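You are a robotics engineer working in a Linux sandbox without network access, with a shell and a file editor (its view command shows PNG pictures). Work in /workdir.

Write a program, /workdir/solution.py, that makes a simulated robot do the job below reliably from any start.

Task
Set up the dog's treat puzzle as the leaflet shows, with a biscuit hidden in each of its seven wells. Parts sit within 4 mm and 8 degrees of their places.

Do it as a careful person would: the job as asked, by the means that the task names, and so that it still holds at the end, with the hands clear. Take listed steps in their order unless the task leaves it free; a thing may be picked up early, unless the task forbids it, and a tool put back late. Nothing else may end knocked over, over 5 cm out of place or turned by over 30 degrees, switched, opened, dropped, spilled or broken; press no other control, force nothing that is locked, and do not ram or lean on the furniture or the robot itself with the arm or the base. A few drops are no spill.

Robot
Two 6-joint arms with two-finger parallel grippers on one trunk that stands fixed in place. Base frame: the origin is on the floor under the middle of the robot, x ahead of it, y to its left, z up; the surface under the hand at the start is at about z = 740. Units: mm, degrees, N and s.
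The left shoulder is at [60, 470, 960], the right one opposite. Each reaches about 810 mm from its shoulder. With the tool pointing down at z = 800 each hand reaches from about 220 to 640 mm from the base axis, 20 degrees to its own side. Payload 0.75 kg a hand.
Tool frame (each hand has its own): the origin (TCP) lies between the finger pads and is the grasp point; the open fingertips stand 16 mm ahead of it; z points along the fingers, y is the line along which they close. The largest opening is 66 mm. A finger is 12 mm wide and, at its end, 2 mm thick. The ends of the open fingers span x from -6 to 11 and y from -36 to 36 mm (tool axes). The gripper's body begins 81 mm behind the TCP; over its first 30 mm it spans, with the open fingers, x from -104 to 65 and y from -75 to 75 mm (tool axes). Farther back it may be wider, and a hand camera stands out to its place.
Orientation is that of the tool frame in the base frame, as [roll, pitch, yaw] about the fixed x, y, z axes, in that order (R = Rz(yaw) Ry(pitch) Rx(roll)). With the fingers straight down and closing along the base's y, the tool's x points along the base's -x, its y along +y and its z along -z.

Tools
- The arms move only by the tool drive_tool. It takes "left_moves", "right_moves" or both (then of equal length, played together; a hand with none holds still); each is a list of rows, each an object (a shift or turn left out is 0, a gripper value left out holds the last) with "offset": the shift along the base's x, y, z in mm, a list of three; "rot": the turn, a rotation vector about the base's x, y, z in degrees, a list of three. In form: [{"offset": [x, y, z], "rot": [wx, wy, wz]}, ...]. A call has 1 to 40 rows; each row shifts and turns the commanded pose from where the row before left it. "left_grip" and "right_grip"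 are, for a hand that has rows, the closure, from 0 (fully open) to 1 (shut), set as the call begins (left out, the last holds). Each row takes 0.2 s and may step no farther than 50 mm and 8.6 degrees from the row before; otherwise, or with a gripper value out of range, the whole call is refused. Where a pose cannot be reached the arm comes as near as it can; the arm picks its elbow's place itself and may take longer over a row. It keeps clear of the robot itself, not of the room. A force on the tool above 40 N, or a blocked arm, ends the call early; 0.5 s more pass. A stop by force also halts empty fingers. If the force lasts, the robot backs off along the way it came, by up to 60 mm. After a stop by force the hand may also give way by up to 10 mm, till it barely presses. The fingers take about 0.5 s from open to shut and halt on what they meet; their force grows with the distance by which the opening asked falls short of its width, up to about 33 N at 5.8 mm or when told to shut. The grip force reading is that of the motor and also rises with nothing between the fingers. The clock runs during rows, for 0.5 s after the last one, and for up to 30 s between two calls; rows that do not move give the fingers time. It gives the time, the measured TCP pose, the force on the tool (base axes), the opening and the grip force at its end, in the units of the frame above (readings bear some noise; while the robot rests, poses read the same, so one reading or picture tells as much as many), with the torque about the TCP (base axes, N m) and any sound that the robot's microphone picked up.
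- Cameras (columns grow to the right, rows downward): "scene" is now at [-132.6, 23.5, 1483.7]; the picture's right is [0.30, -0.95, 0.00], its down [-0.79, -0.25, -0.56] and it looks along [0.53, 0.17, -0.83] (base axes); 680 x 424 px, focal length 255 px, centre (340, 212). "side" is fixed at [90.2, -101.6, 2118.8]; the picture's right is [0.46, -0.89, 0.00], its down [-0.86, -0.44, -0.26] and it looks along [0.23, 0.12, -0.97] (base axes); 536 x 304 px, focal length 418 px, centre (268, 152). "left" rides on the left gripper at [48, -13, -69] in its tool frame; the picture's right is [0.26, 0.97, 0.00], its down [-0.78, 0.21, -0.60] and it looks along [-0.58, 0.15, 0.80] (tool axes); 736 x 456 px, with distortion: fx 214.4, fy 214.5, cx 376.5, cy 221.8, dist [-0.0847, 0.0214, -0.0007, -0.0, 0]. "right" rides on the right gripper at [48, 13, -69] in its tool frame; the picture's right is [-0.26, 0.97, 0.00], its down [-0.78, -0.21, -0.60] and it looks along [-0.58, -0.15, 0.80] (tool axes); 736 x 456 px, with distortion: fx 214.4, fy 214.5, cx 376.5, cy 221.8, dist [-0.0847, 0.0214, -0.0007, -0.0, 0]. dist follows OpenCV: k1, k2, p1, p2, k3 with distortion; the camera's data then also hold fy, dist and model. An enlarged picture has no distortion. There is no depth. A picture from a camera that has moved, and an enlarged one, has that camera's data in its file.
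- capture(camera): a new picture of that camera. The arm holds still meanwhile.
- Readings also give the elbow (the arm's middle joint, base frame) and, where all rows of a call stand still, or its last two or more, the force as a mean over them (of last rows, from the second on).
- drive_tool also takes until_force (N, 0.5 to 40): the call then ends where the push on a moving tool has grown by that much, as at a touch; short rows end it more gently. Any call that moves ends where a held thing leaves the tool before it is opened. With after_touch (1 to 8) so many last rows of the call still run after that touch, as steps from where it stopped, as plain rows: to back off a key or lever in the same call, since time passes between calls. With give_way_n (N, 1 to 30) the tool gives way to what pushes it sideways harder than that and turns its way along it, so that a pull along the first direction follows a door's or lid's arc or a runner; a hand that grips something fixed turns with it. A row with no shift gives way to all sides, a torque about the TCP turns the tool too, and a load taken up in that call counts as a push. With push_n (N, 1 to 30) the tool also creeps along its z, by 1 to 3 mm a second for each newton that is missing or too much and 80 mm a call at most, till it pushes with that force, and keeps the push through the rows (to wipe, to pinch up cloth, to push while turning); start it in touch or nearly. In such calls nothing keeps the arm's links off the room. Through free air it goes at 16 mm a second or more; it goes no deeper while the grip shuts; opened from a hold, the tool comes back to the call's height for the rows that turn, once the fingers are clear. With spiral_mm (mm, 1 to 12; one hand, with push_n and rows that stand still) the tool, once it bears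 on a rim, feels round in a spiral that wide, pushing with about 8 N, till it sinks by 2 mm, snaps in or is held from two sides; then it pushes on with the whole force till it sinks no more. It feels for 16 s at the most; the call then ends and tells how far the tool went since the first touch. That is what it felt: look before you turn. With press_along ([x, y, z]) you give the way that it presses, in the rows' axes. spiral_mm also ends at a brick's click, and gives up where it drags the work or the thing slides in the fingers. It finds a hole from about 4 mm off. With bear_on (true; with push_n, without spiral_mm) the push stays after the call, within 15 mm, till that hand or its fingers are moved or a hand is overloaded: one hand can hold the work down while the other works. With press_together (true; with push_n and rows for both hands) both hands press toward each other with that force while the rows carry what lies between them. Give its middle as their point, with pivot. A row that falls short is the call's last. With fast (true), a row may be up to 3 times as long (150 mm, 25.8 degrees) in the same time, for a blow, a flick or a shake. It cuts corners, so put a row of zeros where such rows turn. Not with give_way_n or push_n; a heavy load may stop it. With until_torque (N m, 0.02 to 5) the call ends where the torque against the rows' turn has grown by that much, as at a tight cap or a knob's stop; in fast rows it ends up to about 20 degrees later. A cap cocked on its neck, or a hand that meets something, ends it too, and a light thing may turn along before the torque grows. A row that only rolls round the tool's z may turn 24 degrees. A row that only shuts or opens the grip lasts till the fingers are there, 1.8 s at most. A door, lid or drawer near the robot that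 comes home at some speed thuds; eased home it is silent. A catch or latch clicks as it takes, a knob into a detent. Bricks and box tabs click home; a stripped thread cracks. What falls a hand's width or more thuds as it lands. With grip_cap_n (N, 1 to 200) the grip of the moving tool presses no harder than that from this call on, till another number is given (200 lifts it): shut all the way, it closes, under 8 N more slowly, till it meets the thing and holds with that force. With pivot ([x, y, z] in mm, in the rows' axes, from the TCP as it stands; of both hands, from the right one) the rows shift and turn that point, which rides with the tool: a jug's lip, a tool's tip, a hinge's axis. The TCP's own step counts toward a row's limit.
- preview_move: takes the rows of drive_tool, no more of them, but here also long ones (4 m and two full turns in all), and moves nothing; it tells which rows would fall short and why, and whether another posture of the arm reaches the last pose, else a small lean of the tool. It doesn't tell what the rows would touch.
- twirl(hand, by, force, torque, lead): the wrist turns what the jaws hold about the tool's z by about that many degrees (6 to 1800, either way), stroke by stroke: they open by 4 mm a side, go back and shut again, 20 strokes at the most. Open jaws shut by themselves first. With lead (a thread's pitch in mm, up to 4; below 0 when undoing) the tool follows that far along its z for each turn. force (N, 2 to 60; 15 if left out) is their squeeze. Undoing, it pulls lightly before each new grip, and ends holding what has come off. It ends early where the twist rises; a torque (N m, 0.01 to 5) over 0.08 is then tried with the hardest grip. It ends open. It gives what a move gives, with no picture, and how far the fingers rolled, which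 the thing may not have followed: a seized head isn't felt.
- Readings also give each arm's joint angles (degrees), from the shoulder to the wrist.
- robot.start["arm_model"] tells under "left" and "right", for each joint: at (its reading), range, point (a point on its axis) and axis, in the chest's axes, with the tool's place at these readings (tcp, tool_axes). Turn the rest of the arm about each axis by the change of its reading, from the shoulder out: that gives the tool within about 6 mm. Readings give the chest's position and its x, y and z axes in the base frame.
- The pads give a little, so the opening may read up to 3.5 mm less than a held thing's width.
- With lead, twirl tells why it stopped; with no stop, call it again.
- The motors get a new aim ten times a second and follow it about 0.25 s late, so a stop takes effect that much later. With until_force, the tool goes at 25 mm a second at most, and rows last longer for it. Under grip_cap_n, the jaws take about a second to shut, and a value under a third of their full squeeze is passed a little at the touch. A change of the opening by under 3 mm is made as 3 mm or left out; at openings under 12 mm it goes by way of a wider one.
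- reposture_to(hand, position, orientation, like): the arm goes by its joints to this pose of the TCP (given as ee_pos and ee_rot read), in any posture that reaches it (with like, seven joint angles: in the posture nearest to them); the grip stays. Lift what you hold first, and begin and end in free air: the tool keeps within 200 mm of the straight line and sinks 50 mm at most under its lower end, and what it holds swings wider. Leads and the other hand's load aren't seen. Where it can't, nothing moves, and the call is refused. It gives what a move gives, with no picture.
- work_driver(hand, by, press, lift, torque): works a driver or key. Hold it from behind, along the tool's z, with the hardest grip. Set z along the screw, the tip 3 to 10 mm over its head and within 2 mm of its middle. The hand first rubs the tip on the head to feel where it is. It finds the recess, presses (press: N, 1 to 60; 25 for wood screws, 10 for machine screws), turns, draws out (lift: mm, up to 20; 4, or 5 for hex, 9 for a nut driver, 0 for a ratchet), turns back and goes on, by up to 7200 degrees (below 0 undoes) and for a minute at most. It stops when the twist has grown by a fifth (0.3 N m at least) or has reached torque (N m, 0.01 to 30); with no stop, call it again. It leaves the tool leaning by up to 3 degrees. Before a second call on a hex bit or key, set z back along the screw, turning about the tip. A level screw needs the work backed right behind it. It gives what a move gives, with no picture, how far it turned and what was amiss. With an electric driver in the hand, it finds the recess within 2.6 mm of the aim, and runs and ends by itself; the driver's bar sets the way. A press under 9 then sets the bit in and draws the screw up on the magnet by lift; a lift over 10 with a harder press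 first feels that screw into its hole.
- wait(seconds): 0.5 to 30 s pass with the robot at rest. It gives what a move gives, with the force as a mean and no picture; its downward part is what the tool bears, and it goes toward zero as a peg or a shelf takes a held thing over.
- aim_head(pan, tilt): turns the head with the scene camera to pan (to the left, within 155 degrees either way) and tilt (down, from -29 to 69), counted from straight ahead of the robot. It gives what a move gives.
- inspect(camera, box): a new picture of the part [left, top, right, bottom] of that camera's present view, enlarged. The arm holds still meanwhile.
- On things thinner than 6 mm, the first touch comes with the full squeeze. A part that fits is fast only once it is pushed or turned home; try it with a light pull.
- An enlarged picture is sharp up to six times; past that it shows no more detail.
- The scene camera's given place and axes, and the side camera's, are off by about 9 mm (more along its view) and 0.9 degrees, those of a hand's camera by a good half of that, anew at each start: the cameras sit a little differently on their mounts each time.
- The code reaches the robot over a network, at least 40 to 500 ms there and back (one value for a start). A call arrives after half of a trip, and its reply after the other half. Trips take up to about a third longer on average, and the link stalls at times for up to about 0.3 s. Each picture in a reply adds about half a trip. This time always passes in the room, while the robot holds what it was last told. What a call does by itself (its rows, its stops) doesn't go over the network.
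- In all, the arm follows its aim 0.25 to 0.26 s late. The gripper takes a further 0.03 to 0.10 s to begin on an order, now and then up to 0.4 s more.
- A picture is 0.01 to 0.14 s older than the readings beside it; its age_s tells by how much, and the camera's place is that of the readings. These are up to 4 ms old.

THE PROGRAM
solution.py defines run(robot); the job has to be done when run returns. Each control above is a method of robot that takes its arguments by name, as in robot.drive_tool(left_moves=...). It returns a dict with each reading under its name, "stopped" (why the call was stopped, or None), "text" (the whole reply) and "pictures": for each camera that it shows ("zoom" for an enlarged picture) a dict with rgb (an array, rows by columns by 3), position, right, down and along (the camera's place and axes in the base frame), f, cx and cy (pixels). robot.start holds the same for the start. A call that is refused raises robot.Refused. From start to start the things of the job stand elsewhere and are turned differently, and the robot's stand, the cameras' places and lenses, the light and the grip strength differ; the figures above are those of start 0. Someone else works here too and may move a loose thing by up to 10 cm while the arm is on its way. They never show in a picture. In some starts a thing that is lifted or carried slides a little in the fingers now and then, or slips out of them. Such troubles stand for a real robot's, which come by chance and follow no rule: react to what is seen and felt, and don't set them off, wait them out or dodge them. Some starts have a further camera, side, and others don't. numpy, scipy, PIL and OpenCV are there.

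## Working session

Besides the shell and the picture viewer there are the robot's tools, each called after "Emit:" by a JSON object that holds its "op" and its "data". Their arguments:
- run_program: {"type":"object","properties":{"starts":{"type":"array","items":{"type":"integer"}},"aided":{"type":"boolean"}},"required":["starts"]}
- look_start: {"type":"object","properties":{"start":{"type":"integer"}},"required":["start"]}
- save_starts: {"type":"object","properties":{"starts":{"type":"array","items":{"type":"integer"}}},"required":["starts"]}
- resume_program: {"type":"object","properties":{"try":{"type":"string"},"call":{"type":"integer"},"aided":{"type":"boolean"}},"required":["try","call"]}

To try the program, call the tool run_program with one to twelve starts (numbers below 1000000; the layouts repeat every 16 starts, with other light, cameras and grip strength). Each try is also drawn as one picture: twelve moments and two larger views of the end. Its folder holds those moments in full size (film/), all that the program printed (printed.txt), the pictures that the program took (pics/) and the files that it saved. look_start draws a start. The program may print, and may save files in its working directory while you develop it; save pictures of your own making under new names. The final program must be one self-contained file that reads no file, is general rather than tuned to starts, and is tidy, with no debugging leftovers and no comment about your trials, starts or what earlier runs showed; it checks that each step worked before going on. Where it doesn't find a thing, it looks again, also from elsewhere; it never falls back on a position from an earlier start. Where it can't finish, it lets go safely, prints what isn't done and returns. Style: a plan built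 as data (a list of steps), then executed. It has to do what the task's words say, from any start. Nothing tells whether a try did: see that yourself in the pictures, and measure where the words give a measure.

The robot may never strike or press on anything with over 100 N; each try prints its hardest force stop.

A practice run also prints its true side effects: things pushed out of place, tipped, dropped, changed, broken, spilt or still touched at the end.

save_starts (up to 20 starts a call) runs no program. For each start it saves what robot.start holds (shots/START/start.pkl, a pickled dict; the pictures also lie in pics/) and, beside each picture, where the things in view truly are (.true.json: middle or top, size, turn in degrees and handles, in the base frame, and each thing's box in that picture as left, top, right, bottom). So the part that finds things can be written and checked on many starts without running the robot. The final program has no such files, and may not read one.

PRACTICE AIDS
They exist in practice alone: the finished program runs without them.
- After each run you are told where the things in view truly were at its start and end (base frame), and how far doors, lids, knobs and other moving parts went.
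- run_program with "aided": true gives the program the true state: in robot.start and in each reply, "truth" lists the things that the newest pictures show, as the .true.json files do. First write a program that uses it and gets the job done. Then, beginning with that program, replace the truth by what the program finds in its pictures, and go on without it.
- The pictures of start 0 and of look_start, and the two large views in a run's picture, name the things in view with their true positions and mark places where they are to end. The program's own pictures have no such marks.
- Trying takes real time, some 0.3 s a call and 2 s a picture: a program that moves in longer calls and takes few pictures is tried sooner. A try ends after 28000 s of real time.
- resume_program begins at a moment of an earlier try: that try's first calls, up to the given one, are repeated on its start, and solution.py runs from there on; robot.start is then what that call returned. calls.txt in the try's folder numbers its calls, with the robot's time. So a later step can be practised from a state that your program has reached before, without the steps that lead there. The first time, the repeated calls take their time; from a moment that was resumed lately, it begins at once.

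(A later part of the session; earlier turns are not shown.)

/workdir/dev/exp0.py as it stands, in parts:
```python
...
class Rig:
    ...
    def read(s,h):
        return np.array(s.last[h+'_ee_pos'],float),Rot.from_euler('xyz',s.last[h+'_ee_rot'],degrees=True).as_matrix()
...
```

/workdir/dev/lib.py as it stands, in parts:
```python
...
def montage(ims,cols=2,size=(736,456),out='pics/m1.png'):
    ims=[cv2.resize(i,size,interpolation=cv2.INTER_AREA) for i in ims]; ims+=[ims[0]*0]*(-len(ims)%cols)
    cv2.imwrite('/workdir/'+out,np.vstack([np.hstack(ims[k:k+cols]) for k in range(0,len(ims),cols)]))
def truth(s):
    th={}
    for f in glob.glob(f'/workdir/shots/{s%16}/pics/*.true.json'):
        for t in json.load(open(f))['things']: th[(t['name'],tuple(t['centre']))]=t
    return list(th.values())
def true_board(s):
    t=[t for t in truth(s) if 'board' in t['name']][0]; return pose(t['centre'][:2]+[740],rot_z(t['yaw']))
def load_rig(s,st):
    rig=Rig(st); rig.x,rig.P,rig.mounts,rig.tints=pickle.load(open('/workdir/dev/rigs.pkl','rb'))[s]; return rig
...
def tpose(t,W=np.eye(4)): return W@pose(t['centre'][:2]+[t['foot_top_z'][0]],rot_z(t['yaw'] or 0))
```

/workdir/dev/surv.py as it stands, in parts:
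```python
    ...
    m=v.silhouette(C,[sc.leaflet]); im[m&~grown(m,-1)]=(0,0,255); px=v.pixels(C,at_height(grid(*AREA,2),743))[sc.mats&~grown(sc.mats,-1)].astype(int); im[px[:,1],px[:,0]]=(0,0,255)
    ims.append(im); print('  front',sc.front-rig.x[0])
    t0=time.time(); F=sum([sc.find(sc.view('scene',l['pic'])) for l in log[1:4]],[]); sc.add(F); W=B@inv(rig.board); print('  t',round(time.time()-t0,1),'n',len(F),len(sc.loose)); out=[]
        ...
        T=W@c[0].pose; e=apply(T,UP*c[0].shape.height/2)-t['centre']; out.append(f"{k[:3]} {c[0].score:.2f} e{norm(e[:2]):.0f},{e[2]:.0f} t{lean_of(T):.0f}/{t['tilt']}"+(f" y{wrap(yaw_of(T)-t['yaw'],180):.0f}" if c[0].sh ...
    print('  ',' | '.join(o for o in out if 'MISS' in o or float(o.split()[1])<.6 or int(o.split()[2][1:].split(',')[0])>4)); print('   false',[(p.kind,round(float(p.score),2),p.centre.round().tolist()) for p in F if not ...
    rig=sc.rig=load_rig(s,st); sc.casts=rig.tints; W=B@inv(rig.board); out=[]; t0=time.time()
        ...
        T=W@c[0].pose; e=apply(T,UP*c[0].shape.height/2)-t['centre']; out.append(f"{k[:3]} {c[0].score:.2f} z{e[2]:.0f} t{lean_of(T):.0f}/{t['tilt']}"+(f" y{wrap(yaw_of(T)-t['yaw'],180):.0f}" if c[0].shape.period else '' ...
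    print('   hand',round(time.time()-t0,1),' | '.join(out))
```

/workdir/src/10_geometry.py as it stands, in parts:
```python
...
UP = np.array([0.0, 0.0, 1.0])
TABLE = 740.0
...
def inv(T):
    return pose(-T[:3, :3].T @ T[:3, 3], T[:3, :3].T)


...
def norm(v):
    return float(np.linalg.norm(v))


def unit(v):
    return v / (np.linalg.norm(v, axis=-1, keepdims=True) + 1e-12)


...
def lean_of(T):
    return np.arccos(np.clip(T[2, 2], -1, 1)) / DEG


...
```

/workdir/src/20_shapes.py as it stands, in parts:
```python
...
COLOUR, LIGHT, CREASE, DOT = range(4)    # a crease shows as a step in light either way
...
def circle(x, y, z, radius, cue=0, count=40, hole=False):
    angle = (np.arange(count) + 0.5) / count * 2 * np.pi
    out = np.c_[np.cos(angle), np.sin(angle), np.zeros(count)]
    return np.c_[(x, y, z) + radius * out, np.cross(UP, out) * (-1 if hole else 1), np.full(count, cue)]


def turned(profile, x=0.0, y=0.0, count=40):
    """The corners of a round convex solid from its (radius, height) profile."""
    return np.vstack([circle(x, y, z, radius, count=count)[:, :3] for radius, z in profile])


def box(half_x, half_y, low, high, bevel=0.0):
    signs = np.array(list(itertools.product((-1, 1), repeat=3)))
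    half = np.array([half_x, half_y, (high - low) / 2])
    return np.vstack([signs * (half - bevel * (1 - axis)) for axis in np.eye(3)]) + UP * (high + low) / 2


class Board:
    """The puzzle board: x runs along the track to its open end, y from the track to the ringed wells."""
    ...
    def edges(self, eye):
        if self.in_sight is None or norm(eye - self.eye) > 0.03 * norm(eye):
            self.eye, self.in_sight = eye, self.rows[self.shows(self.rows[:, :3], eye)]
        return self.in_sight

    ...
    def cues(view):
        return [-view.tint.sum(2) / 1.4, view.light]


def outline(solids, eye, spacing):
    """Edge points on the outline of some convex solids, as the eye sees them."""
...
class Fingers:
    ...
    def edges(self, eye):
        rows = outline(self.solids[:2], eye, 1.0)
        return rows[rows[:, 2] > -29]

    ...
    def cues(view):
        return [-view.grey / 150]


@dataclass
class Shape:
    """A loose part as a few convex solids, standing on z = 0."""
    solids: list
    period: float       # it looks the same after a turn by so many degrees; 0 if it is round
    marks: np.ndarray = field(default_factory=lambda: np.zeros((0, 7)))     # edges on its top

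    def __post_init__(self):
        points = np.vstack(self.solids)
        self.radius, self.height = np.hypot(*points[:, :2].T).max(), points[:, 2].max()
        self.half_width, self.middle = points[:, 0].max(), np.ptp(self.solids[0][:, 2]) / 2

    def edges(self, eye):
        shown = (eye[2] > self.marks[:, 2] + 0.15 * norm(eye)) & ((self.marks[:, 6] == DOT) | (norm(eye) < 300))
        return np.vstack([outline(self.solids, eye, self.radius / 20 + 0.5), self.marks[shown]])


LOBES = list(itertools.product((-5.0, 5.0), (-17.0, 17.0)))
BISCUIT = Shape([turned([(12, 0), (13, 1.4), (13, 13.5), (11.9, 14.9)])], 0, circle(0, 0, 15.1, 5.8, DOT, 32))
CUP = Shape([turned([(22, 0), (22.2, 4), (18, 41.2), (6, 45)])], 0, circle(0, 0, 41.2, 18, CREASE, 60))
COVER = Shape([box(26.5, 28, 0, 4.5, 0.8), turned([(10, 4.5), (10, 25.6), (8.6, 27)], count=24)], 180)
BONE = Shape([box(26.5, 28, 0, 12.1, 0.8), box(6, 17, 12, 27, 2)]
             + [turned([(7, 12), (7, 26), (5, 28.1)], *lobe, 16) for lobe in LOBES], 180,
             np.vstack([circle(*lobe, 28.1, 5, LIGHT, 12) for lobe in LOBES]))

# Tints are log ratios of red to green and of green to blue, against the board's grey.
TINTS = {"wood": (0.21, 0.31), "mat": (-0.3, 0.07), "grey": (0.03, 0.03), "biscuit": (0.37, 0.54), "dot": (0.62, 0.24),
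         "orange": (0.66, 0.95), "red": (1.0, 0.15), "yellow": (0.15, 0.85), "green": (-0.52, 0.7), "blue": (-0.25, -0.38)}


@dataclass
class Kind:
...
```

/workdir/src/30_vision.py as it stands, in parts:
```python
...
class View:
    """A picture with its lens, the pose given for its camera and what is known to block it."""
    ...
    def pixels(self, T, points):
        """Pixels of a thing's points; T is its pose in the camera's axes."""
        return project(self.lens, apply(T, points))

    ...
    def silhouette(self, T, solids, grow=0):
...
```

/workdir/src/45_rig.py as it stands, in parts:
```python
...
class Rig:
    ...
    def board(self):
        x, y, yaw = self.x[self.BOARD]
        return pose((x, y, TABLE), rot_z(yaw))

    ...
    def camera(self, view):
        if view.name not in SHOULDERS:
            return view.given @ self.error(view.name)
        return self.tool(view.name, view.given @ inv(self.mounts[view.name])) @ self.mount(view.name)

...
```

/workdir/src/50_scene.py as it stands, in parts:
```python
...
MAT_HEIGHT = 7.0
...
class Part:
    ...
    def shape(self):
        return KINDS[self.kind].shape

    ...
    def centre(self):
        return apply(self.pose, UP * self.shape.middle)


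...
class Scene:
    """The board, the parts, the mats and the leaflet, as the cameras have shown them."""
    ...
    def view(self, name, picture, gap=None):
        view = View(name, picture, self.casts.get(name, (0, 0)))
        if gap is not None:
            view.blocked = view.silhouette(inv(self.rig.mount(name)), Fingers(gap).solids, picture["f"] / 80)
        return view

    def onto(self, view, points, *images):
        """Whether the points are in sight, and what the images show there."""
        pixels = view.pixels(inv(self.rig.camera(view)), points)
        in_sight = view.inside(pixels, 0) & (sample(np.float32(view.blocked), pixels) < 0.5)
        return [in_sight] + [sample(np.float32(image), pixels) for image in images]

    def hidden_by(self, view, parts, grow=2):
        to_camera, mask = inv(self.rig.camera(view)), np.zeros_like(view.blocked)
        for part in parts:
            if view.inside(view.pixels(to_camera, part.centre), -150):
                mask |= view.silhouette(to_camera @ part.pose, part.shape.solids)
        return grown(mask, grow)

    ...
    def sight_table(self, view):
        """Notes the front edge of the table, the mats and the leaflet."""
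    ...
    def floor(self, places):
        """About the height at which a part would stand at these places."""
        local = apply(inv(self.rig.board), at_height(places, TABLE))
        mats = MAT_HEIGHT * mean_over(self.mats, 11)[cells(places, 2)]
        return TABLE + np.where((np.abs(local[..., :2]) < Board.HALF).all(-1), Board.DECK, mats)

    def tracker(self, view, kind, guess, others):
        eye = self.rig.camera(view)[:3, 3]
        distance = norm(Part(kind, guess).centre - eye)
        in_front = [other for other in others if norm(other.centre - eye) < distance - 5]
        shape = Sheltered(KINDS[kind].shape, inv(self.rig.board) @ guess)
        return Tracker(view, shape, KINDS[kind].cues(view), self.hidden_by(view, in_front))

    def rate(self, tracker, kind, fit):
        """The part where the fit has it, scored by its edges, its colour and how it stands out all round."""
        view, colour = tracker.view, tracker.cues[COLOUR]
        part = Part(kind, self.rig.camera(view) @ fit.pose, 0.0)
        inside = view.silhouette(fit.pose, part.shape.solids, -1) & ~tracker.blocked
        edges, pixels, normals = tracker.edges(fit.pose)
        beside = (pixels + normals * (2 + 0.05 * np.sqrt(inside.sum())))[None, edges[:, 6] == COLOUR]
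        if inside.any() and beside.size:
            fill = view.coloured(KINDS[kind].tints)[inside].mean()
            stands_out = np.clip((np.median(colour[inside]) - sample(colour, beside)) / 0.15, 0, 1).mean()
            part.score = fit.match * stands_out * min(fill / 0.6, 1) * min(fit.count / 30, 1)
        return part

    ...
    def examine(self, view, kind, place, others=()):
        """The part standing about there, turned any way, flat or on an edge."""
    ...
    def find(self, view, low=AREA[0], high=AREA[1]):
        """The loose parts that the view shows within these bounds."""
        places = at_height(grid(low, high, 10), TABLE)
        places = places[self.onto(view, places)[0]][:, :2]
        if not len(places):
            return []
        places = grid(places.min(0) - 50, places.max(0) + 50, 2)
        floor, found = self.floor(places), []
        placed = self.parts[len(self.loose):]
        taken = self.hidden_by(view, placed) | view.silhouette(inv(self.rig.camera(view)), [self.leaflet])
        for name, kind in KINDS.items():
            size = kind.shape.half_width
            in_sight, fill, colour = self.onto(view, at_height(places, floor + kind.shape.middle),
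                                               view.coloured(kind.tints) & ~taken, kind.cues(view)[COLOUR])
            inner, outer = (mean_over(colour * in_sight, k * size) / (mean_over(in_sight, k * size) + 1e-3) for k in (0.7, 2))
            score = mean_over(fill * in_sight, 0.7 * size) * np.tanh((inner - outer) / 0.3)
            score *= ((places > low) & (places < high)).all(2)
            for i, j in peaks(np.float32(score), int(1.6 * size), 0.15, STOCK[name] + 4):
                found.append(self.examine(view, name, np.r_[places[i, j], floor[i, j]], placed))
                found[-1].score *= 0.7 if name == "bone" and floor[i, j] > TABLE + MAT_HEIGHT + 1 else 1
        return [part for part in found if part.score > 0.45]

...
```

```bash
cd /workdir; cat >> dev/lib.py <<'E'
def crop_fit(sc,v,p,size=300,m=1.9,gamma=.8,extra=()):
    T=inv(sc.rig.camera(v))@p.pose; c=v.pixels(T,UP*p.shape.height/2); w=m*p.shape.radius*v.lens['f']/T[2,3]; k=size/2/w
    im=cv2.warpAffine(v.rgb[...,::-1].copy(),np.array([[k,0,size/2-k*c[0]],[0,k,size/2-k*c[1]]]),(size,size),flags=cv2.INTER_CUBIC); im=(255*(im/255.)**gamma).astype(np.uint8)
    for u in sc.tracker(v,p.kind,p.pose,[]).edges(T)[1]: cv2.circle(im,tuple(np.round((u-c)*k+size/2).astype(int)),1,(0,0,255),-1)
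    cv2.putText(im,f'{p.kind} {p.score:.2f} t{lean_of(p.pose):.0f}',(4,16),0,.5,(255,0,0),2); return im
E
cat > dev/t1.py <<'E'
from lib import *
ims=[]
for s,tag,kind in((14,'partw','bone'),(14,'survey','bone'),(9,'survey','bone'),(11,'partw','biscuit'),(13,'partw','biscuit'),(11,'partw','bone')):
    log,ctl,st=pickle.load(open(f'runs/006_start{s}/log.pkl','rb')); rig=load_rig(s,st); sc=Scene(rig); sc.casts=rig.tints; sc.sight_table(sc.view('scene',log[0]['pic'])); W=rig.board@inv(true_board(s)); c=[]
    for l in ([l for l in log if l['tag']==tag and kind in l['thing']['name']] if tag=='partw' else log[3:4]):
        t=l.get('thing') or [t for t in truth(s) if kind in t['name']][0]; v=sc.view(l['cam'],l['pic'],l['gap']); X=tpose(t,W)[:3,3]; c.append((sc.examine(v,kind,np.r_[X[:2],sc.floor(X[:2])]),v))
    p,v=min(c,key=lambda c:c[0].score); ims.append(crop_fit(sc,v,p,250)); w=View(v.name,v.lens); cue=KINDS[kind].cues(v)[0]; w.rgb=np.dstack([np.clip((cue-cue.max()+1)*255,0,255).astype(np.uint8)]*3); w.blocked=~w.blocked; ims.append(crop_fit(sc,w,p,250,gamma=1))
montage(ims[::2]+ims[1::2],6,(250,250))
E
python3 dev/t1.py
```

```text
(no output)
```

View /workdir/pics/m1.png

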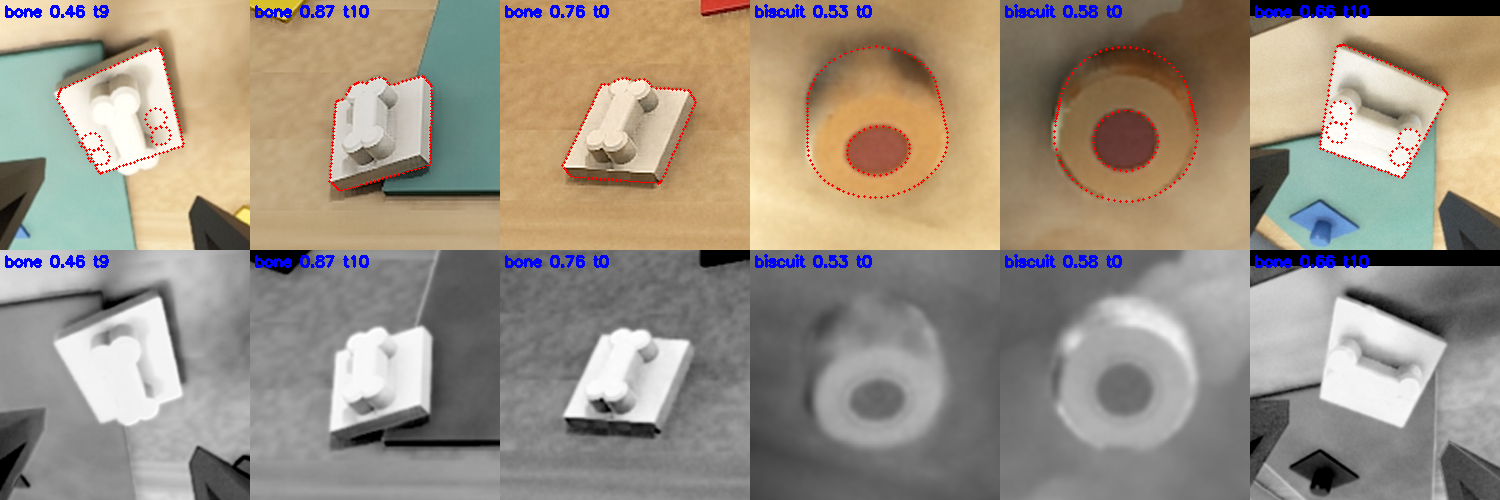

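```bash
cd /workdir; python3 - <<'E'
s=open('src/20_shapes.py').read()
a=s.index('@dataclass\nclass Shape'); b=s.index('# Tints are log')
s=s[:a]+'''class Shape:
    """A loose part as a few convex solids, standing on z = 0."""

    def __init__(self, solids, period=0, marks=(), shaded=0.0):
        self.solids = solids
        self.period = period    # it looks the same after a turn by so many degrees; 0 if it is round
        self.marks = np.vstack([np.zeros((0, 7)), *marks])     # edges on its top
        self.clear = [solid[solid[:, 2] >= shaded] for solid in solids]     # lower down its outline is lost in shade
        points = np.vstack(solids)
        self.radius, self.height = np.hypot(*points[:, :2].T).max(), points[:, 2].max()
        self.half_width, self.middle = points[:, 0].max(), self.clear[0][:, 2].mean()

    def edges(self, eye):
        places, along, cue = self.marks[:, :3], self.marks[:, 3:6], self.marks[:, 6]
        to_eye = unit(eye - places)
        facing = (np.cross(along, UP) * to_eye).sum(1) > 0.1
        shown = (to_eye[:, 2] > 0.15) & ((cue == DOT) | (norm(eye) < 300) & (facing | (cue == LIGHT)))
        return np.vstack([outline(self.clear, eye, self.radius / 20 + 0.5), self.marks[shown]])


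LOBES = list(itertools.product((-5.0, 5.0), (-17.0, 17.0)))
BISCUIT = Shape([turned([(12, 0), (13, 1.4), (13, 13.5), (11.9, 14.9)])],
                marks=[circle(0, 0, 15.1, 5.8, DOT, 32), circle(0, 0, 14.9, 11.9, CREASE, 40)])
CUP = Shape([turned([(22, 0), (22.2, 4), (18, 41.2), (6, 45)])], marks=[circle(0, 0, 41.2, 18, CREASE, 60)])
COVER = Shape([box(26.5, 28, 0, 4.5, 0.8), turned([(10, 4.5), (10, 25.6), (8.6, 27)], count=24)], 180)
BONE = Shape([box(26.5, 28, 0, 12.1, 0.8), box(6, 17, 12, 27, 2)]
             + [turned([(7, 12), (7, 26), (5, 28.1)], *lobe, 16) for lobe in LOBES], 180,
             [circle(*lobe, 28.1, 5, LIGHT, 12) for lobe in LOBES], shaded=11)

'''+s[b:]
open('src/20_shapes.py','w').write(s)
s=open('src/50_scene.py').read()
s=s.replace('''                found[-1].score *= 0.7 if name == "bone" and floor[i, j] > TABLE + MAT_HEIGHT + 1 else 1
''','''                if kind.pale and self.onto(view, found[-1].centre[None, None], board)[1] > 0.5:
                    found[-1].score *= 0.6
''').replace('''        taken = self.hidden_by(view, placed) | view.silhouette(inv(self.rig.camera(view)), [self.leaflet])
''','''        to_camera = inv(self.rig.camera(view))
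        taken = self.hidden_by(view, placed) | view.silhouette(to_camera, [self.leaflet])
        board = view.silhouette(to_camera @ self.rig.board, [box(*Board.HALF, 0, Board.LIP)], 2)
''').replace("part.score = fit.match * stands_out *","part.score = fit.match * np.sqrt(stands_out) *").replace("view.silhouette(fit.pose, part.shape.solids, -1)","view.silhouette(fit.pose, part.shape.clear, -1)")
open('src/50_scene.py','w').write(s)
s=open('dev/surv.py').read()
s=s.replace("; print('  front',sc.front-rig.x[0])","").replace("print('   hand',round(time.time()-t0,1),' | '.join(out))","print('   hand',round(time.time()-t0,1),' | '.join(o for o in out if o[:3] in('bon','bis','MIS','FAL')))").replace("float(o.split()[1])<.6 or","float(o.split()[1])<.6 or o[:3]=='bon' or")
open('dev/surv.py','w').write(s)
E
python3 dev/surv.py 9 10 11 13 > /tmp/a.txt & python3 dev/surv.py 14 15 20 21 > /tmp/b.txt; wait; cat /tmp/a.txt /tmp/b.txt | grep -v -e spots -e " t " -e "false \[\]"
```

```text
   bon 0.96 e1,-0 t0/0 y-0
   hand 8.0 bon 0.82 z0 t0/0 y-0 | bis 0.87 z-0 t0/0 | bis 0.82 z-0 t0/0 | bis 0.71 z-1 t0/0
   bis 0.72 e5,1 t0/0 | bon 0.79 e2,0 t0/0 y0 | gre 0.55 e5,-0 t3/0
   hand 6.8 bon 0.66 z3 t0/0 y0 | FALSE biscuit 0.81 | MISSING biscuit | bis 0.77 z-1 t0/0 | bis 0.84 z-1 t0/0
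   bon 0.88 e2,-3 t10/10 y1 | gre 0.59 e2,0 t0/0
   hand 6.8 bon 0.72 z-0 t10/10 y0 | bis 0.80 z1 t0/0 | bis 0.64 z-1 t0/0 | bis 0.49 z-1 t0/0
   bon 0.97 e1,0 t0/0 y1 | ora 0.57 e1,-1 t11/0
   false [('bone', 0.7, [538.0, -829.0, 751.0])]
   hand 5.9 bon 0.76 z-0 t0/0 y1 | bis 0.76 z-0 t30/30 | bis 0.85 z-0 t0/0 | bis 0.65 z-0 t0/0
   bon 0.60 e3,-4 t5/11 y-1
   hand 6.7 bon 0.74 z1 t11/11 y0 | bis 0.72 z-1 t0/0 | bis 0.83 z-1 t0/0 | bis 0.68 z-2 t0/0
   yel 0.58 e1,1 t0/0 y-1 | bon 0.92 e0,0 t0/0 y-0
   hand 7.3 bon 0.57 z2 t2/0 y0 | bis 0.85 z-2 t0/0 | bis 0.84 z-1 t0/0 | bis 0.82 z-0 t0/0
   bon 0.87 e1,0 t0/0 y-0 | gre 0.57 e4,-1 t11/0
   false [('bone', 0.46, [614.0, -9.0, 779.0])]
   hand 5.2 bon 0.62 z2 t0/0 y0 | bis 0.79 z-1 t24/23 | bis 0.83 z0 t0/0 | bis 0.65 z0 t0/0
   bon 0.93 e3,-4 t7/8 y-0 | gre 0.59 e2,-0 t9/0
   false [('bone', 0.46, [540.0, -8.0, 779.0])]
   hand 6.3 bon 0.70 z0 t7/8 y1 | bis 0.84 z1 t0/0 | bis 0.95 z1 t0/0 | bis 0.87 z1 t0/0 | FALSE orange 0.75 | MISSING orange
```

```bash
cd /workdir && ls -la . src dev runs && wc -l src/*.py
```

```text
.:
total 60
drwxr-xr-x  8 agent agent  4096 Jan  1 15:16 .
drwxr-xr-x 22 root  root   4096 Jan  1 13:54 ..
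drwxr-xr-x  2 agent agent  4096 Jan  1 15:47 dev
drwxr-xr-x  2 agent agent  4096 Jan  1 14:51 pics
drwxr-xr-x 24 agent agent  4096 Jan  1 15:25 runs
drwxr-xr-x 18 agent agent  4096 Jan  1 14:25 shots
-rw-r--r--  1 agent agent   558 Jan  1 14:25 show_truth.py
-rw-r--r--  1 agent agent 19082 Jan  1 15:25 solution.py
drwxr-xr-x  2 agent agent  4096 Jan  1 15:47 src
drwxr-xr-x  3 agent agent  4096 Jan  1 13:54 start0

dev:
total 266640
drwxr-xr-x 2 agent agent      4096 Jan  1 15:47 .
drwxr-xr-x 8 agent agent      4096 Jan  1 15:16 ..
-rw-r--r-- 1 agent agent  97768300 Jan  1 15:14 V.pkl
-rw-r--r-- 1 agent agent      6292 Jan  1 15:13 ba.py
-rw-r--r-- 1 agent agent      1479 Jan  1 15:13 ba1.py
-rw-r--r-- 1 agent agent      2880 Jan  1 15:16 ba2.py
-rw-r--r-- 1 agent agent      1059 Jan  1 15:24 ctl.py
-rw-r--r-- 1 agent agent       981 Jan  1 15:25 ctl2.py
-rw-r--r-- 1 agent agent      1464 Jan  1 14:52 exp0.py
-rw-r--r-- 1 agent agent      3508 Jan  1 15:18 exp2.py
-rw-r--r-- 1 agent agent       804 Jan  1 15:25 exp3.py
-rw-r--r-- 1 agent agent      1348 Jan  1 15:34 fing.py
-rw-r--r-- 1 agent agent      3009 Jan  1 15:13 fm_left.png
-rw-r--r-- 1 agent agent      3099 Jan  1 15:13 fm_right.png
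-rw-r--r-- 1 agent agent    117252 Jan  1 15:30 kin.pkl
-rw-r--r-- 1 agent agent       939 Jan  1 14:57 kin.py
-rw-r--r-- 1 agent agent      1102 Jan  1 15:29 kinerr.py
-rw-r--r-- 1 agent agent      1150 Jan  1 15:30 kinerr2.py
-rw-r--r-- 1 agent agent      1101 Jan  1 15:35 kinerr3.py
-rw-r--r-- 1 agent agent      2042 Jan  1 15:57 lib.py
-rw-r--r-- 1 agent agent      5274 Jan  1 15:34 mounts.pkl
-rw-r--r-- 1 agent agent      4042 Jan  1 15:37 old_arm.py
-rw-r--r-- 1 agent agent      1572 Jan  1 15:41 partfit.py
-rw-r--r-- 1 agent agent 174959460 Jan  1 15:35 parts.pkl
-rw-r--r-- 1 agent agent      1882 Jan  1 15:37 replay.py
-rw-r--r-- 1 agent agent     76278 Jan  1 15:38 rigs.pkl
-rw-r--r-- 1 agent agent      1849 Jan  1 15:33 shapefit.py
-rw-r--r-- 1 agent agent      2646 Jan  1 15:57 surv.py
-rw-r--r-- 1 agent agent       992 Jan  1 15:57 t1.py

runs:
total 96
drwxr-xr-x 24 agent agent 4096 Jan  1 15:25 .
drwxr-xr-x  8 agent agent 4096 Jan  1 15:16 ..
drwxr-xr-x  4 agent agent 4096 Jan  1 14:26 002_start0
drwxr-xr-x  4 agent agent 4096 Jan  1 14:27 003_start0
drwxr-xr-x  4 agent agent 4096 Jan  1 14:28 003_start1
drwxr-xr-x  4 agent agent 4096 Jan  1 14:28 003_start16
drwxr-xr-x  4 agent agent 4096 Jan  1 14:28 003_start17
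drwxr-xr-x  4 agent agent 4096 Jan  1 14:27 003_start2
drwxr-xr-x  4 agent agent 4096 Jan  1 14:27 003_start3
drwxr-xr-x  4 agent agent 4096 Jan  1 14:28 003_start4
drwxr-xr-x  4 agent agent 4096 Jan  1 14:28 003_start5
drwxr-xr-x  4 agent agent 4096 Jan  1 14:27 003_start6
drwxr-xr-x  4 agent agent 4096 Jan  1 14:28 003_start7
drwxr-xr-x  4 agent agent 4096 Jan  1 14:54 004_start3
drwxr-xr-x  4 agent agent 4096 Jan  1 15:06 005_start7
drwxr-xr-x  4 agent agent 4096 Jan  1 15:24 006_start10
drwxr-xr-x  4 agent agent 4096 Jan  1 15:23 006_start11
drwxr-xr-x  4 agent agent 4096 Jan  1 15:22 006_start13
drwxr-xr-x  4 agent agent 4096 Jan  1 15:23 006_start14
drwxr-xr-x  4 agent agent 4096 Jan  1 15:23 006_start15
drwxr-xr-x  4 agent agent 4096 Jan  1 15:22 006_start20
drwxr-xr-x  4 agent agent 4096 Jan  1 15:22 006_start21
drwxr-xr-x  4 agent agent 4096 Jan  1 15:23 006_start9
drwxr-xr-x  4 agent agent 4096 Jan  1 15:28 007_start8

src:
total 60
drwxr-xr-x 2 agent agent  4096 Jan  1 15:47 .
drwxr-xr-x 8 agent agent  4096 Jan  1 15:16 ..
-rw-r--r-- 1 agent agent  2066 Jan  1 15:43 10_geometry.py
-rw-r--r-- 1 agent agent 10276 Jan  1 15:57 20_shapes.py
-rw-r--r-- 1 agent agent 10442 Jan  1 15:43 30_vision.py
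-rw-r--r-- 1 agent agent  2229 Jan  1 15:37 40_kinematics.py
-rw-r--r-- 1 agent agent  2410 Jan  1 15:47 45_rig.py
-rw-r--r-- 1 agent agent 12778 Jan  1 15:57 50_scene.py
   86 src/10_geometry.py
  205 src/20_shapes.py
  205 src/30_vision.py
   54 src/40_kinematics.py
   63 src/45_rig.py
  249 src/50_scene.py
  862 total
```

```bash
cd /workdir && cat src/10_geometry.py src/20_shapes.py
```

```text
import itertools
from dataclasses import dataclass, field
from functools import cached_property

import cv2
import numpy as np
from scipy.spatial.transform import Rotation

# ---------------------------------------------------------------- rigid motions
# Poses are 4 x 4 matrices in mm. A small motion is six numbers: a rotation
# vector (radians), then a shift, both in the axes of the thing that moves.

DEG = np.pi / 180
UP = np.array([0.0, 0.0, 1.0])
TABLE = 740.0


def pose(position=(0, 0, 0), rotation=None):
    T = np.eye(4)
    T[:3, 3] = position
    if rotation is not None:
        T[:3, :3] = rotation
    return T


def rot_y(degrees):
    c, s = np.cos(degrees * DEG), np.sin(degrees * DEG)
    return np.array([[c, 0, s], [0, 1, 0], [-s, 0, c]])


def rot_z(degrees):
    c, s = np.cos(degrees * DEG), np.sin(degrees * DEG)
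    return np.array([[c, -s, 0], [s, c, 0], [0, 0, 1]])


def inv(T):
    return pose(-T[:3, :3].T @ T[:3, 3], T[:3, :3].T)


def apply(T, points):
    return np.asarray(points, float) @ T[:3, :3].T + T[:3, 3]


def motion(x):
    return pose(x[3:], Rotation.from_rotvec(x[:3]).as_matrix())


def motion_of(T):
    return np.r_[Rotation.from_matrix(T[:3, :3]).as_rotvec(), T[:3, 3]]


def shifted(T, shift):
    return pose(shift) @ T


def norm(v):
    return float(np.linalg.norm(v))


def unit(v):
    return v / (np.linalg.norm(v, axis=-1, keepdims=True) + 1e-12)


def wrap(degrees, period=360):
    return (degrees + period / 2) % period - period / 2


def yaw_of(T):
    return np.arctan2(T[1, 0] - T[0, 1], T[0, 0] + T[1, 1]) / DEG


def lean_of(T):
    return np.arccos(np.clip(T[2, 2], -1, 1)) / DEG


def spread(turn, shift, frame=None):
    """Covariance of a small motion (degrees, mm) about a frame given in the mover's axes."""
    cov = np.diag(np.r_[np.broadcast_to(turn, 3) * DEG, np.broadcast_to(shift, 3)] ** 2)
    return cov if frame is None else adjoint(frame) @ cov @ adjoint(frame).T


def adjoint(T):
    R = T[:3, :3]
    return np.block([[R, np.zeros((3, 3))], [np.cross(T[:3, 3], R.T).T, R]])


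# ---------------------------------------------------------------- the things' shapes
# An edge point is a row: place (3), direction (3, anticlockwise round what it
# bounds as the camera sees it) and the number of the cue in which it shows.

COLOUR, LIGHT, CREASE, DOT = range(4)    # a crease shows as a step in light either way


def segment(a, b, cue, spacing=3.0):
    a, b = np.array(a, float), np.array(b, float)
    count = max(int(round(norm(b - a) / spacing)), 1)
    places = a + (np.arange(count)[:, None] + 0.5) / count * (b - a)
    return np.c_[places, np.tile(unit(b - a), (count, 1)), np.full(count, cue)]


def chain(corners, z, cue, spacing=3.0):
    return np.vstack([segment((*a, z), (*b, z), cue, spacing) for a, b in zip(corners, corners[1:])])


def circle(x, y, z, radius, cue=0, count=40, hole=False):
    angle = (np.arange(count) + 0.5) / count * 2 * np.pi
    out = np.c_[np.cos(angle), np.sin(angle), np.zeros(count)]
    return np.c_[(x, y, z) + radius * out, np.cross(UP, out) * (-1 if hole else 1), np.full(count, cue)]


def turned(profile, x=0.0, y=0.0, count=40):
    """The corners of a round convex solid from its (radius, height) profile."""
    return np.vstack([circle(x, y, z, radius, count=count)[:, :3] for radius, z in profile])


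def box(half_x, half_y, low, high, bevel=0.0):
    signs = np.array(list(itertools.product((-1, 1), repeat=3)))
    half = np.array([half_x, half_y, (high - low) / 2])
    return np.vstack([signs * (half - bevel * (1 - axis)) for axis in np.eye(3)]) + UP * (high + low) / 2


class Board:
    """The puzzle board: x runs along the track to its open end, y from the track to the ringed wells."""

    HALF = (130.0, 88.0)
    DECK, WALL, LIP, RING, WELL_FLOOR = 27.0, 33.9, 37.9, 34.4, 9.7
    TRACK_Y, RING_Y = -43.0, 46.0
    TRACK_WELLS = [(x, -43.0) for x in (-81.0, -27.0, 27.0)]
    RING_WELLS = [(x, 46.0) for x in (-96.0, -32.0, 32.0, 96.0)]
    INNER, OUTER, LIP_END, LIP_GAP = (108.4, 29.0), (119.7, 38.8), 51.8, 22.1
    ENTRY = (80.3, -43.0)

    def __init__(self):
        (x, y), (xi, yi), (xo, yo), end, gap = self.HALF, self.INNER, self.OUTER, self.LIP_END, self.LIP_GAP
        track = [chain([(-xo, gap), (end, gap), (end, yo), (-xo, yo), (-xo, gap)], self.LIP, LIGHT),
                 chain([(-xo, -yo), (end, -yo), (end, -gap), (-xo, -gap), (-xo, -yo)], self.LIP, LIGHT),
                 chain([(end, -yo), (xo, -yo), (xo, yo), (end, yo)], self.WALL, LIGHT),
                 chain([(end, yi), (xi, yi), (xi, -yi), (end, -yi)], self.WALL, LIGHT),
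                 chain([(-xo, gap), (-xo, -gap)], self.WALL, LIGHT),
                 chain([(-xi, -gap), (-xi, gap)], self.WALL, LIGHT)]
        rows = [np.vstack(track) + np.r_[0, self.TRACK_Y, np.zeros(5)],
                chain([(-x, -y), (x, -y), (x, y), (-x, y), (-x, -y)], self.DECK, COLOUR, 4.0)]
        for well in self.TRACK_WELLS + self.RING_WELLS:
            rows += [circle(*well, self.DECK - 2, 14.4, LIGHT, 30, hole=True),
                     circle(*well, self.WELL_FLOOR, 14.4, LIGHT, 16)]
        for well in self.RING_WELLS:
            rows += [circle(*well, self.RING, 28.0, LIGHT, 48),
                     circle(*well, self.RING, 24.8, LIGHT, 24, hole=True),
                     circle(*well, self.RING - 2.8, 23.0, LIGHT, 36, hole=True)]
        self.rows, self.eye, self.in_sight = np.vstack(rows), np.zeros(3), None
        self.solids = [box(*self.HALF, 0, self.LIP)]

    @classmethod
    def height(cls, x, y):
        off = np.abs(y - cls.TRACK_Y)
        z = np.where((np.abs(x) < cls.HALF[0]) & (np.abs(y) < cls.HALF[1]), cls.DECK, 0.0)
        frame = (np.abs(x) < cls.OUTER[0]) & (off < cls.OUTER[1])
        z = np.where(frame & ((np.abs(x) > cls.INNER[0]) | (off > cls.INNER[1])), cls.WALL, z)
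        z = np.where(frame & (x < cls.LIP_END) & (off > cls.LIP_GAP), cls.LIP, z)
        to_track = np.hypot(x + 27 - 54 * np.clip(np.round((x + 27) / 54), -1, 1), off)
        to_ring = np.hypot(x - 32 - 64 * np.clip(np.round((x - 32) / 64), -2, 1), y - cls.RING_Y)
        to_well = np.minimum(to_track, to_ring)
        z = np.where(to_well < 16.4, np.where(to_well < 14.4, cls.WELL_FLOOR, cls.DECK - 16.4 + to_well), z)
        return np.where((to_ring > 23) & (to_ring < 28), cls.RING - 1.55 * np.clip(24.8 - to_ring, 0, None), z)

    @classmethod
    def shows(cls, points, eye):
        """Which of the points the board itself does not hide from the eye."""
        reach = np.r_[np.arange(1.5, 30, 1.5), np.arange(30, 110, 3.0)]
        ray = points[:, None] + unit(eye - points)[:, None] * reach[:, None]
        return (cls.height(ray[..., 0], ray[..., 1]) < ray[..., 2] + 0.3).all(1)

    def edges(self, eye):
        if self.in_sight is None or norm(eye - self.eye) > 0.03 * norm(eye):
            self.eye, self.in_sight = eye, self.rows[self.shows(self.rows[:, :3], eye)]
        return self.in_sight

    @staticmethod
    def cues(view):
        return [-view.tint.sum(2) / 1.4, view.light]


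def outline(solids, eye, spacing):
    """Edge points on the outline of some convex solids, as the eye sees them."""
    to_middle = solids[0].mean(0) - eye
    ahead = unit(to_middle)
    right = unit(np.cross(ahead, np.eye(3)[np.abs(ahead).argmin()]))
    axes = np.array([right, np.cross(ahead, right), ahead]).T

    def flat(points):
        local = (points - eye) @ axes
        return local[:, :2] / np.maximum(local[:, 2:], 1) * norm(to_middle)

    rims = [solid[cv2.convexHull(np.float32(flat(solid)), clockwise=True, returnPoints=False)[:, 0]]
            for solid in solids]
    rows = []
    for rim in rims:
        sides = np.roll(rim, -1, 0) - rim
        ends = np.cumsum(np.linalg.norm(sides, axis=1))
        at = np.arange(0.5 * spacing, ends[-1], spacing)
        j = np.searchsorted(ends, at)
        places = rim[j] + sides[j] - unit(sides[j]) * (ends[j] - at)[:, None]
        free = np.ones(len(at), bool)
        for other in (flat(r) for r in rims if r is not rim):
            along, to = unit(np.roll(other, -1, 0) - other), flat(places)[:, None] - other
            free &= (along[:, 0] * to[..., 1] - along[:, 1] * to[..., 0]).max(1) > 0.4
        rows.append(np.c_[places, unit(sides[j]), np.full(len(at), COLOUR)][free])
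    return np.vstack(rows)


def slab(x_low, x_high, y_low, y_high, z):
    return np.array([[x, y, z] for x in (x_low, x_high) for y in (y_low, y_high)], float)


class Fingers:
    """Both fingers at an opening, in the tool's axes."""

    END = np.array([3.6, 0.0, 15.0])    # midway between their ends

    def __init__(self, gap):
        root = np.r_[slab(-21.2, 21.5, 5.2, 5.2, -43), slab(-14.0, 20.6, 25.0, 25.0, -43)]
        tip = np.r_[slab(-1.5, 7.5, 0, 0, 15), slab(-1.5, 8.7, 0.3, 0.3, 15), root]
        ring = circle(20.5, -56.0, 0, 11.5, count=16)[:, [0, 2, 1]]
        knuckle = np.r_[root, ring + (0, 6, 0), ring + (0, 28, 0)]
        carriage = np.r_[root, slab(-24, 20, 7, 30, -63), slab(-14, 20, 8, 40, -86)]
        self.solids = [(solid + (0, gap / 2, 0)) * (1, side, 1) for solid in (tip, knuckle, carriage) for side in (-1, 1)]

    def edges(self, eye):
        rows = outline(self.solids[:2], eye, 1.0)
        return rows[rows[:, 2] > -29]

    @staticmethod
    def cues(view):
        return [-view.grey / 150]


class Shape:
    """A loose part as a few convex solids, standing on z = 0."""

    def __init__(self, solids, period=0, marks=(), shaded=0.0):
        self.solids = solids
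        self.period = period    # it looks the same after a turn by so many degrees; 0 if it is round
        self.marks = np.vstack([np.zeros((0, 7)), *marks])     # edges on its top
        self.clear = [solid[solid[:, 2] >= shaded] for solid in solids]     # lower down its outline is lost in shade
        points = np.vstack(solids)
        self.radius, self.height = np.hypot(*points[:, :2].T).max(), points[:, 2].max()
        self.half_width, self.middle = points[:, 0].max(), self.clear[0][:, 2].mean()

    def edges(self, eye):
        places, along, cue = self.marks[:, :3], self.marks[:, 3:6], self.marks[:, 6]
        to_eye = unit(eye - places)
        facing = (np.cross(along, UP) * to_eye).sum(1) > 0.1
        shown = (to_eye[:, 2] > 0.15) & ((cue == DOT) | (norm(eye) < 300) & (facing | (cue == LIGHT)))
        return np.vstack([outline(self.clear, eye, self.radius / 20 + 0.5), self.marks[shown]])


LOBES = list(itertools.product((-5.0, 5.0), (-17.0, 17.0)))
BISCUIT = Shape([turned([(12, 0), (13, 1.4), (13, 13.5), (11.9, 14.9)])],
                marks=[circle(0, 0, 15.1, 5.8, DOT, 32), circle(0, 0, 14.9, 11.9, CREASE, 40)])
CUP = Shape([turned([(22, 0), (22.2, 4), (18, 41.2), (6, 45)])], marks=[circle(0, 0, 41.2, 18, CREASE, 60)])
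COVER = Shape([box(26.5, 28, 0, 4.5, 0.8), turned([(10, 4.5), (10, 25.6), (8.6, 27)], count=24)], 180)
BONE = Shape([box(26.5, 28, 0, 12.1, 0.8), box(6, 17, 12, 27, 2)]
             + [turned([(7, 12), (7, 26), (5, 28.1)], *lobe, 16) for lobe in LOBES], 180,
             [circle(*lobe, 28.1, 5, LIGHT, 12) for lobe in LOBES], shaded=11)

# Tints are log ratios of red to green and of green to blue, against the board's grey.
TINTS = {"wood": (0.21, 0.31), "mat": (-0.3, 0.07), "grey": (0.03, 0.03), "biscuit": (0.37, 0.54), "dot": (0.62, 0.24),
         "orange": (0.66, 0.95), "red": (1.0, 0.15), "yellow": (0.15, 0.85), "green": (-0.52, 0.7), "blue": (-0.25, -0.38)}


@dataclass
class Kind:
    shape: Shape
    tints: tuple        # the names of those that it shows
    pure: tuple         # the tint that its outline is measured against
    pale: float = 0.0   # how much its brightness counts as well

    def cues(self, view):
        colour = self.pale * np.log(view.grey + 12) - np.hypot(*(view.tint - np.float32(self.pure)).transpose(2, 0, 1))
        return [colour, view.light, view.light, view.tint[..., 0] - view.tint[..., 1]]


KINDS = {"biscuit": Kind(BISCUIT, ("biscuit", "dot"), (0.6, 0.9)),
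         "blue": Kind(COVER, ("blue",), (-0.5, -0.9)),
         "red": Kind(COVER, ("red", "dot"), (1.6, 0.15)),
         "yellow": Kind(COVER, ("yellow",), (0.15, 1.8)),
         "bone": Kind(BONE, ("grey",), (0.08, 0.08), 0.4),
         "green": Kind(CUP, ("green",), (-0.9, 1.0)),
         "orange": Kind(CUP, ("orange",), (0.9, 1.4))}
```

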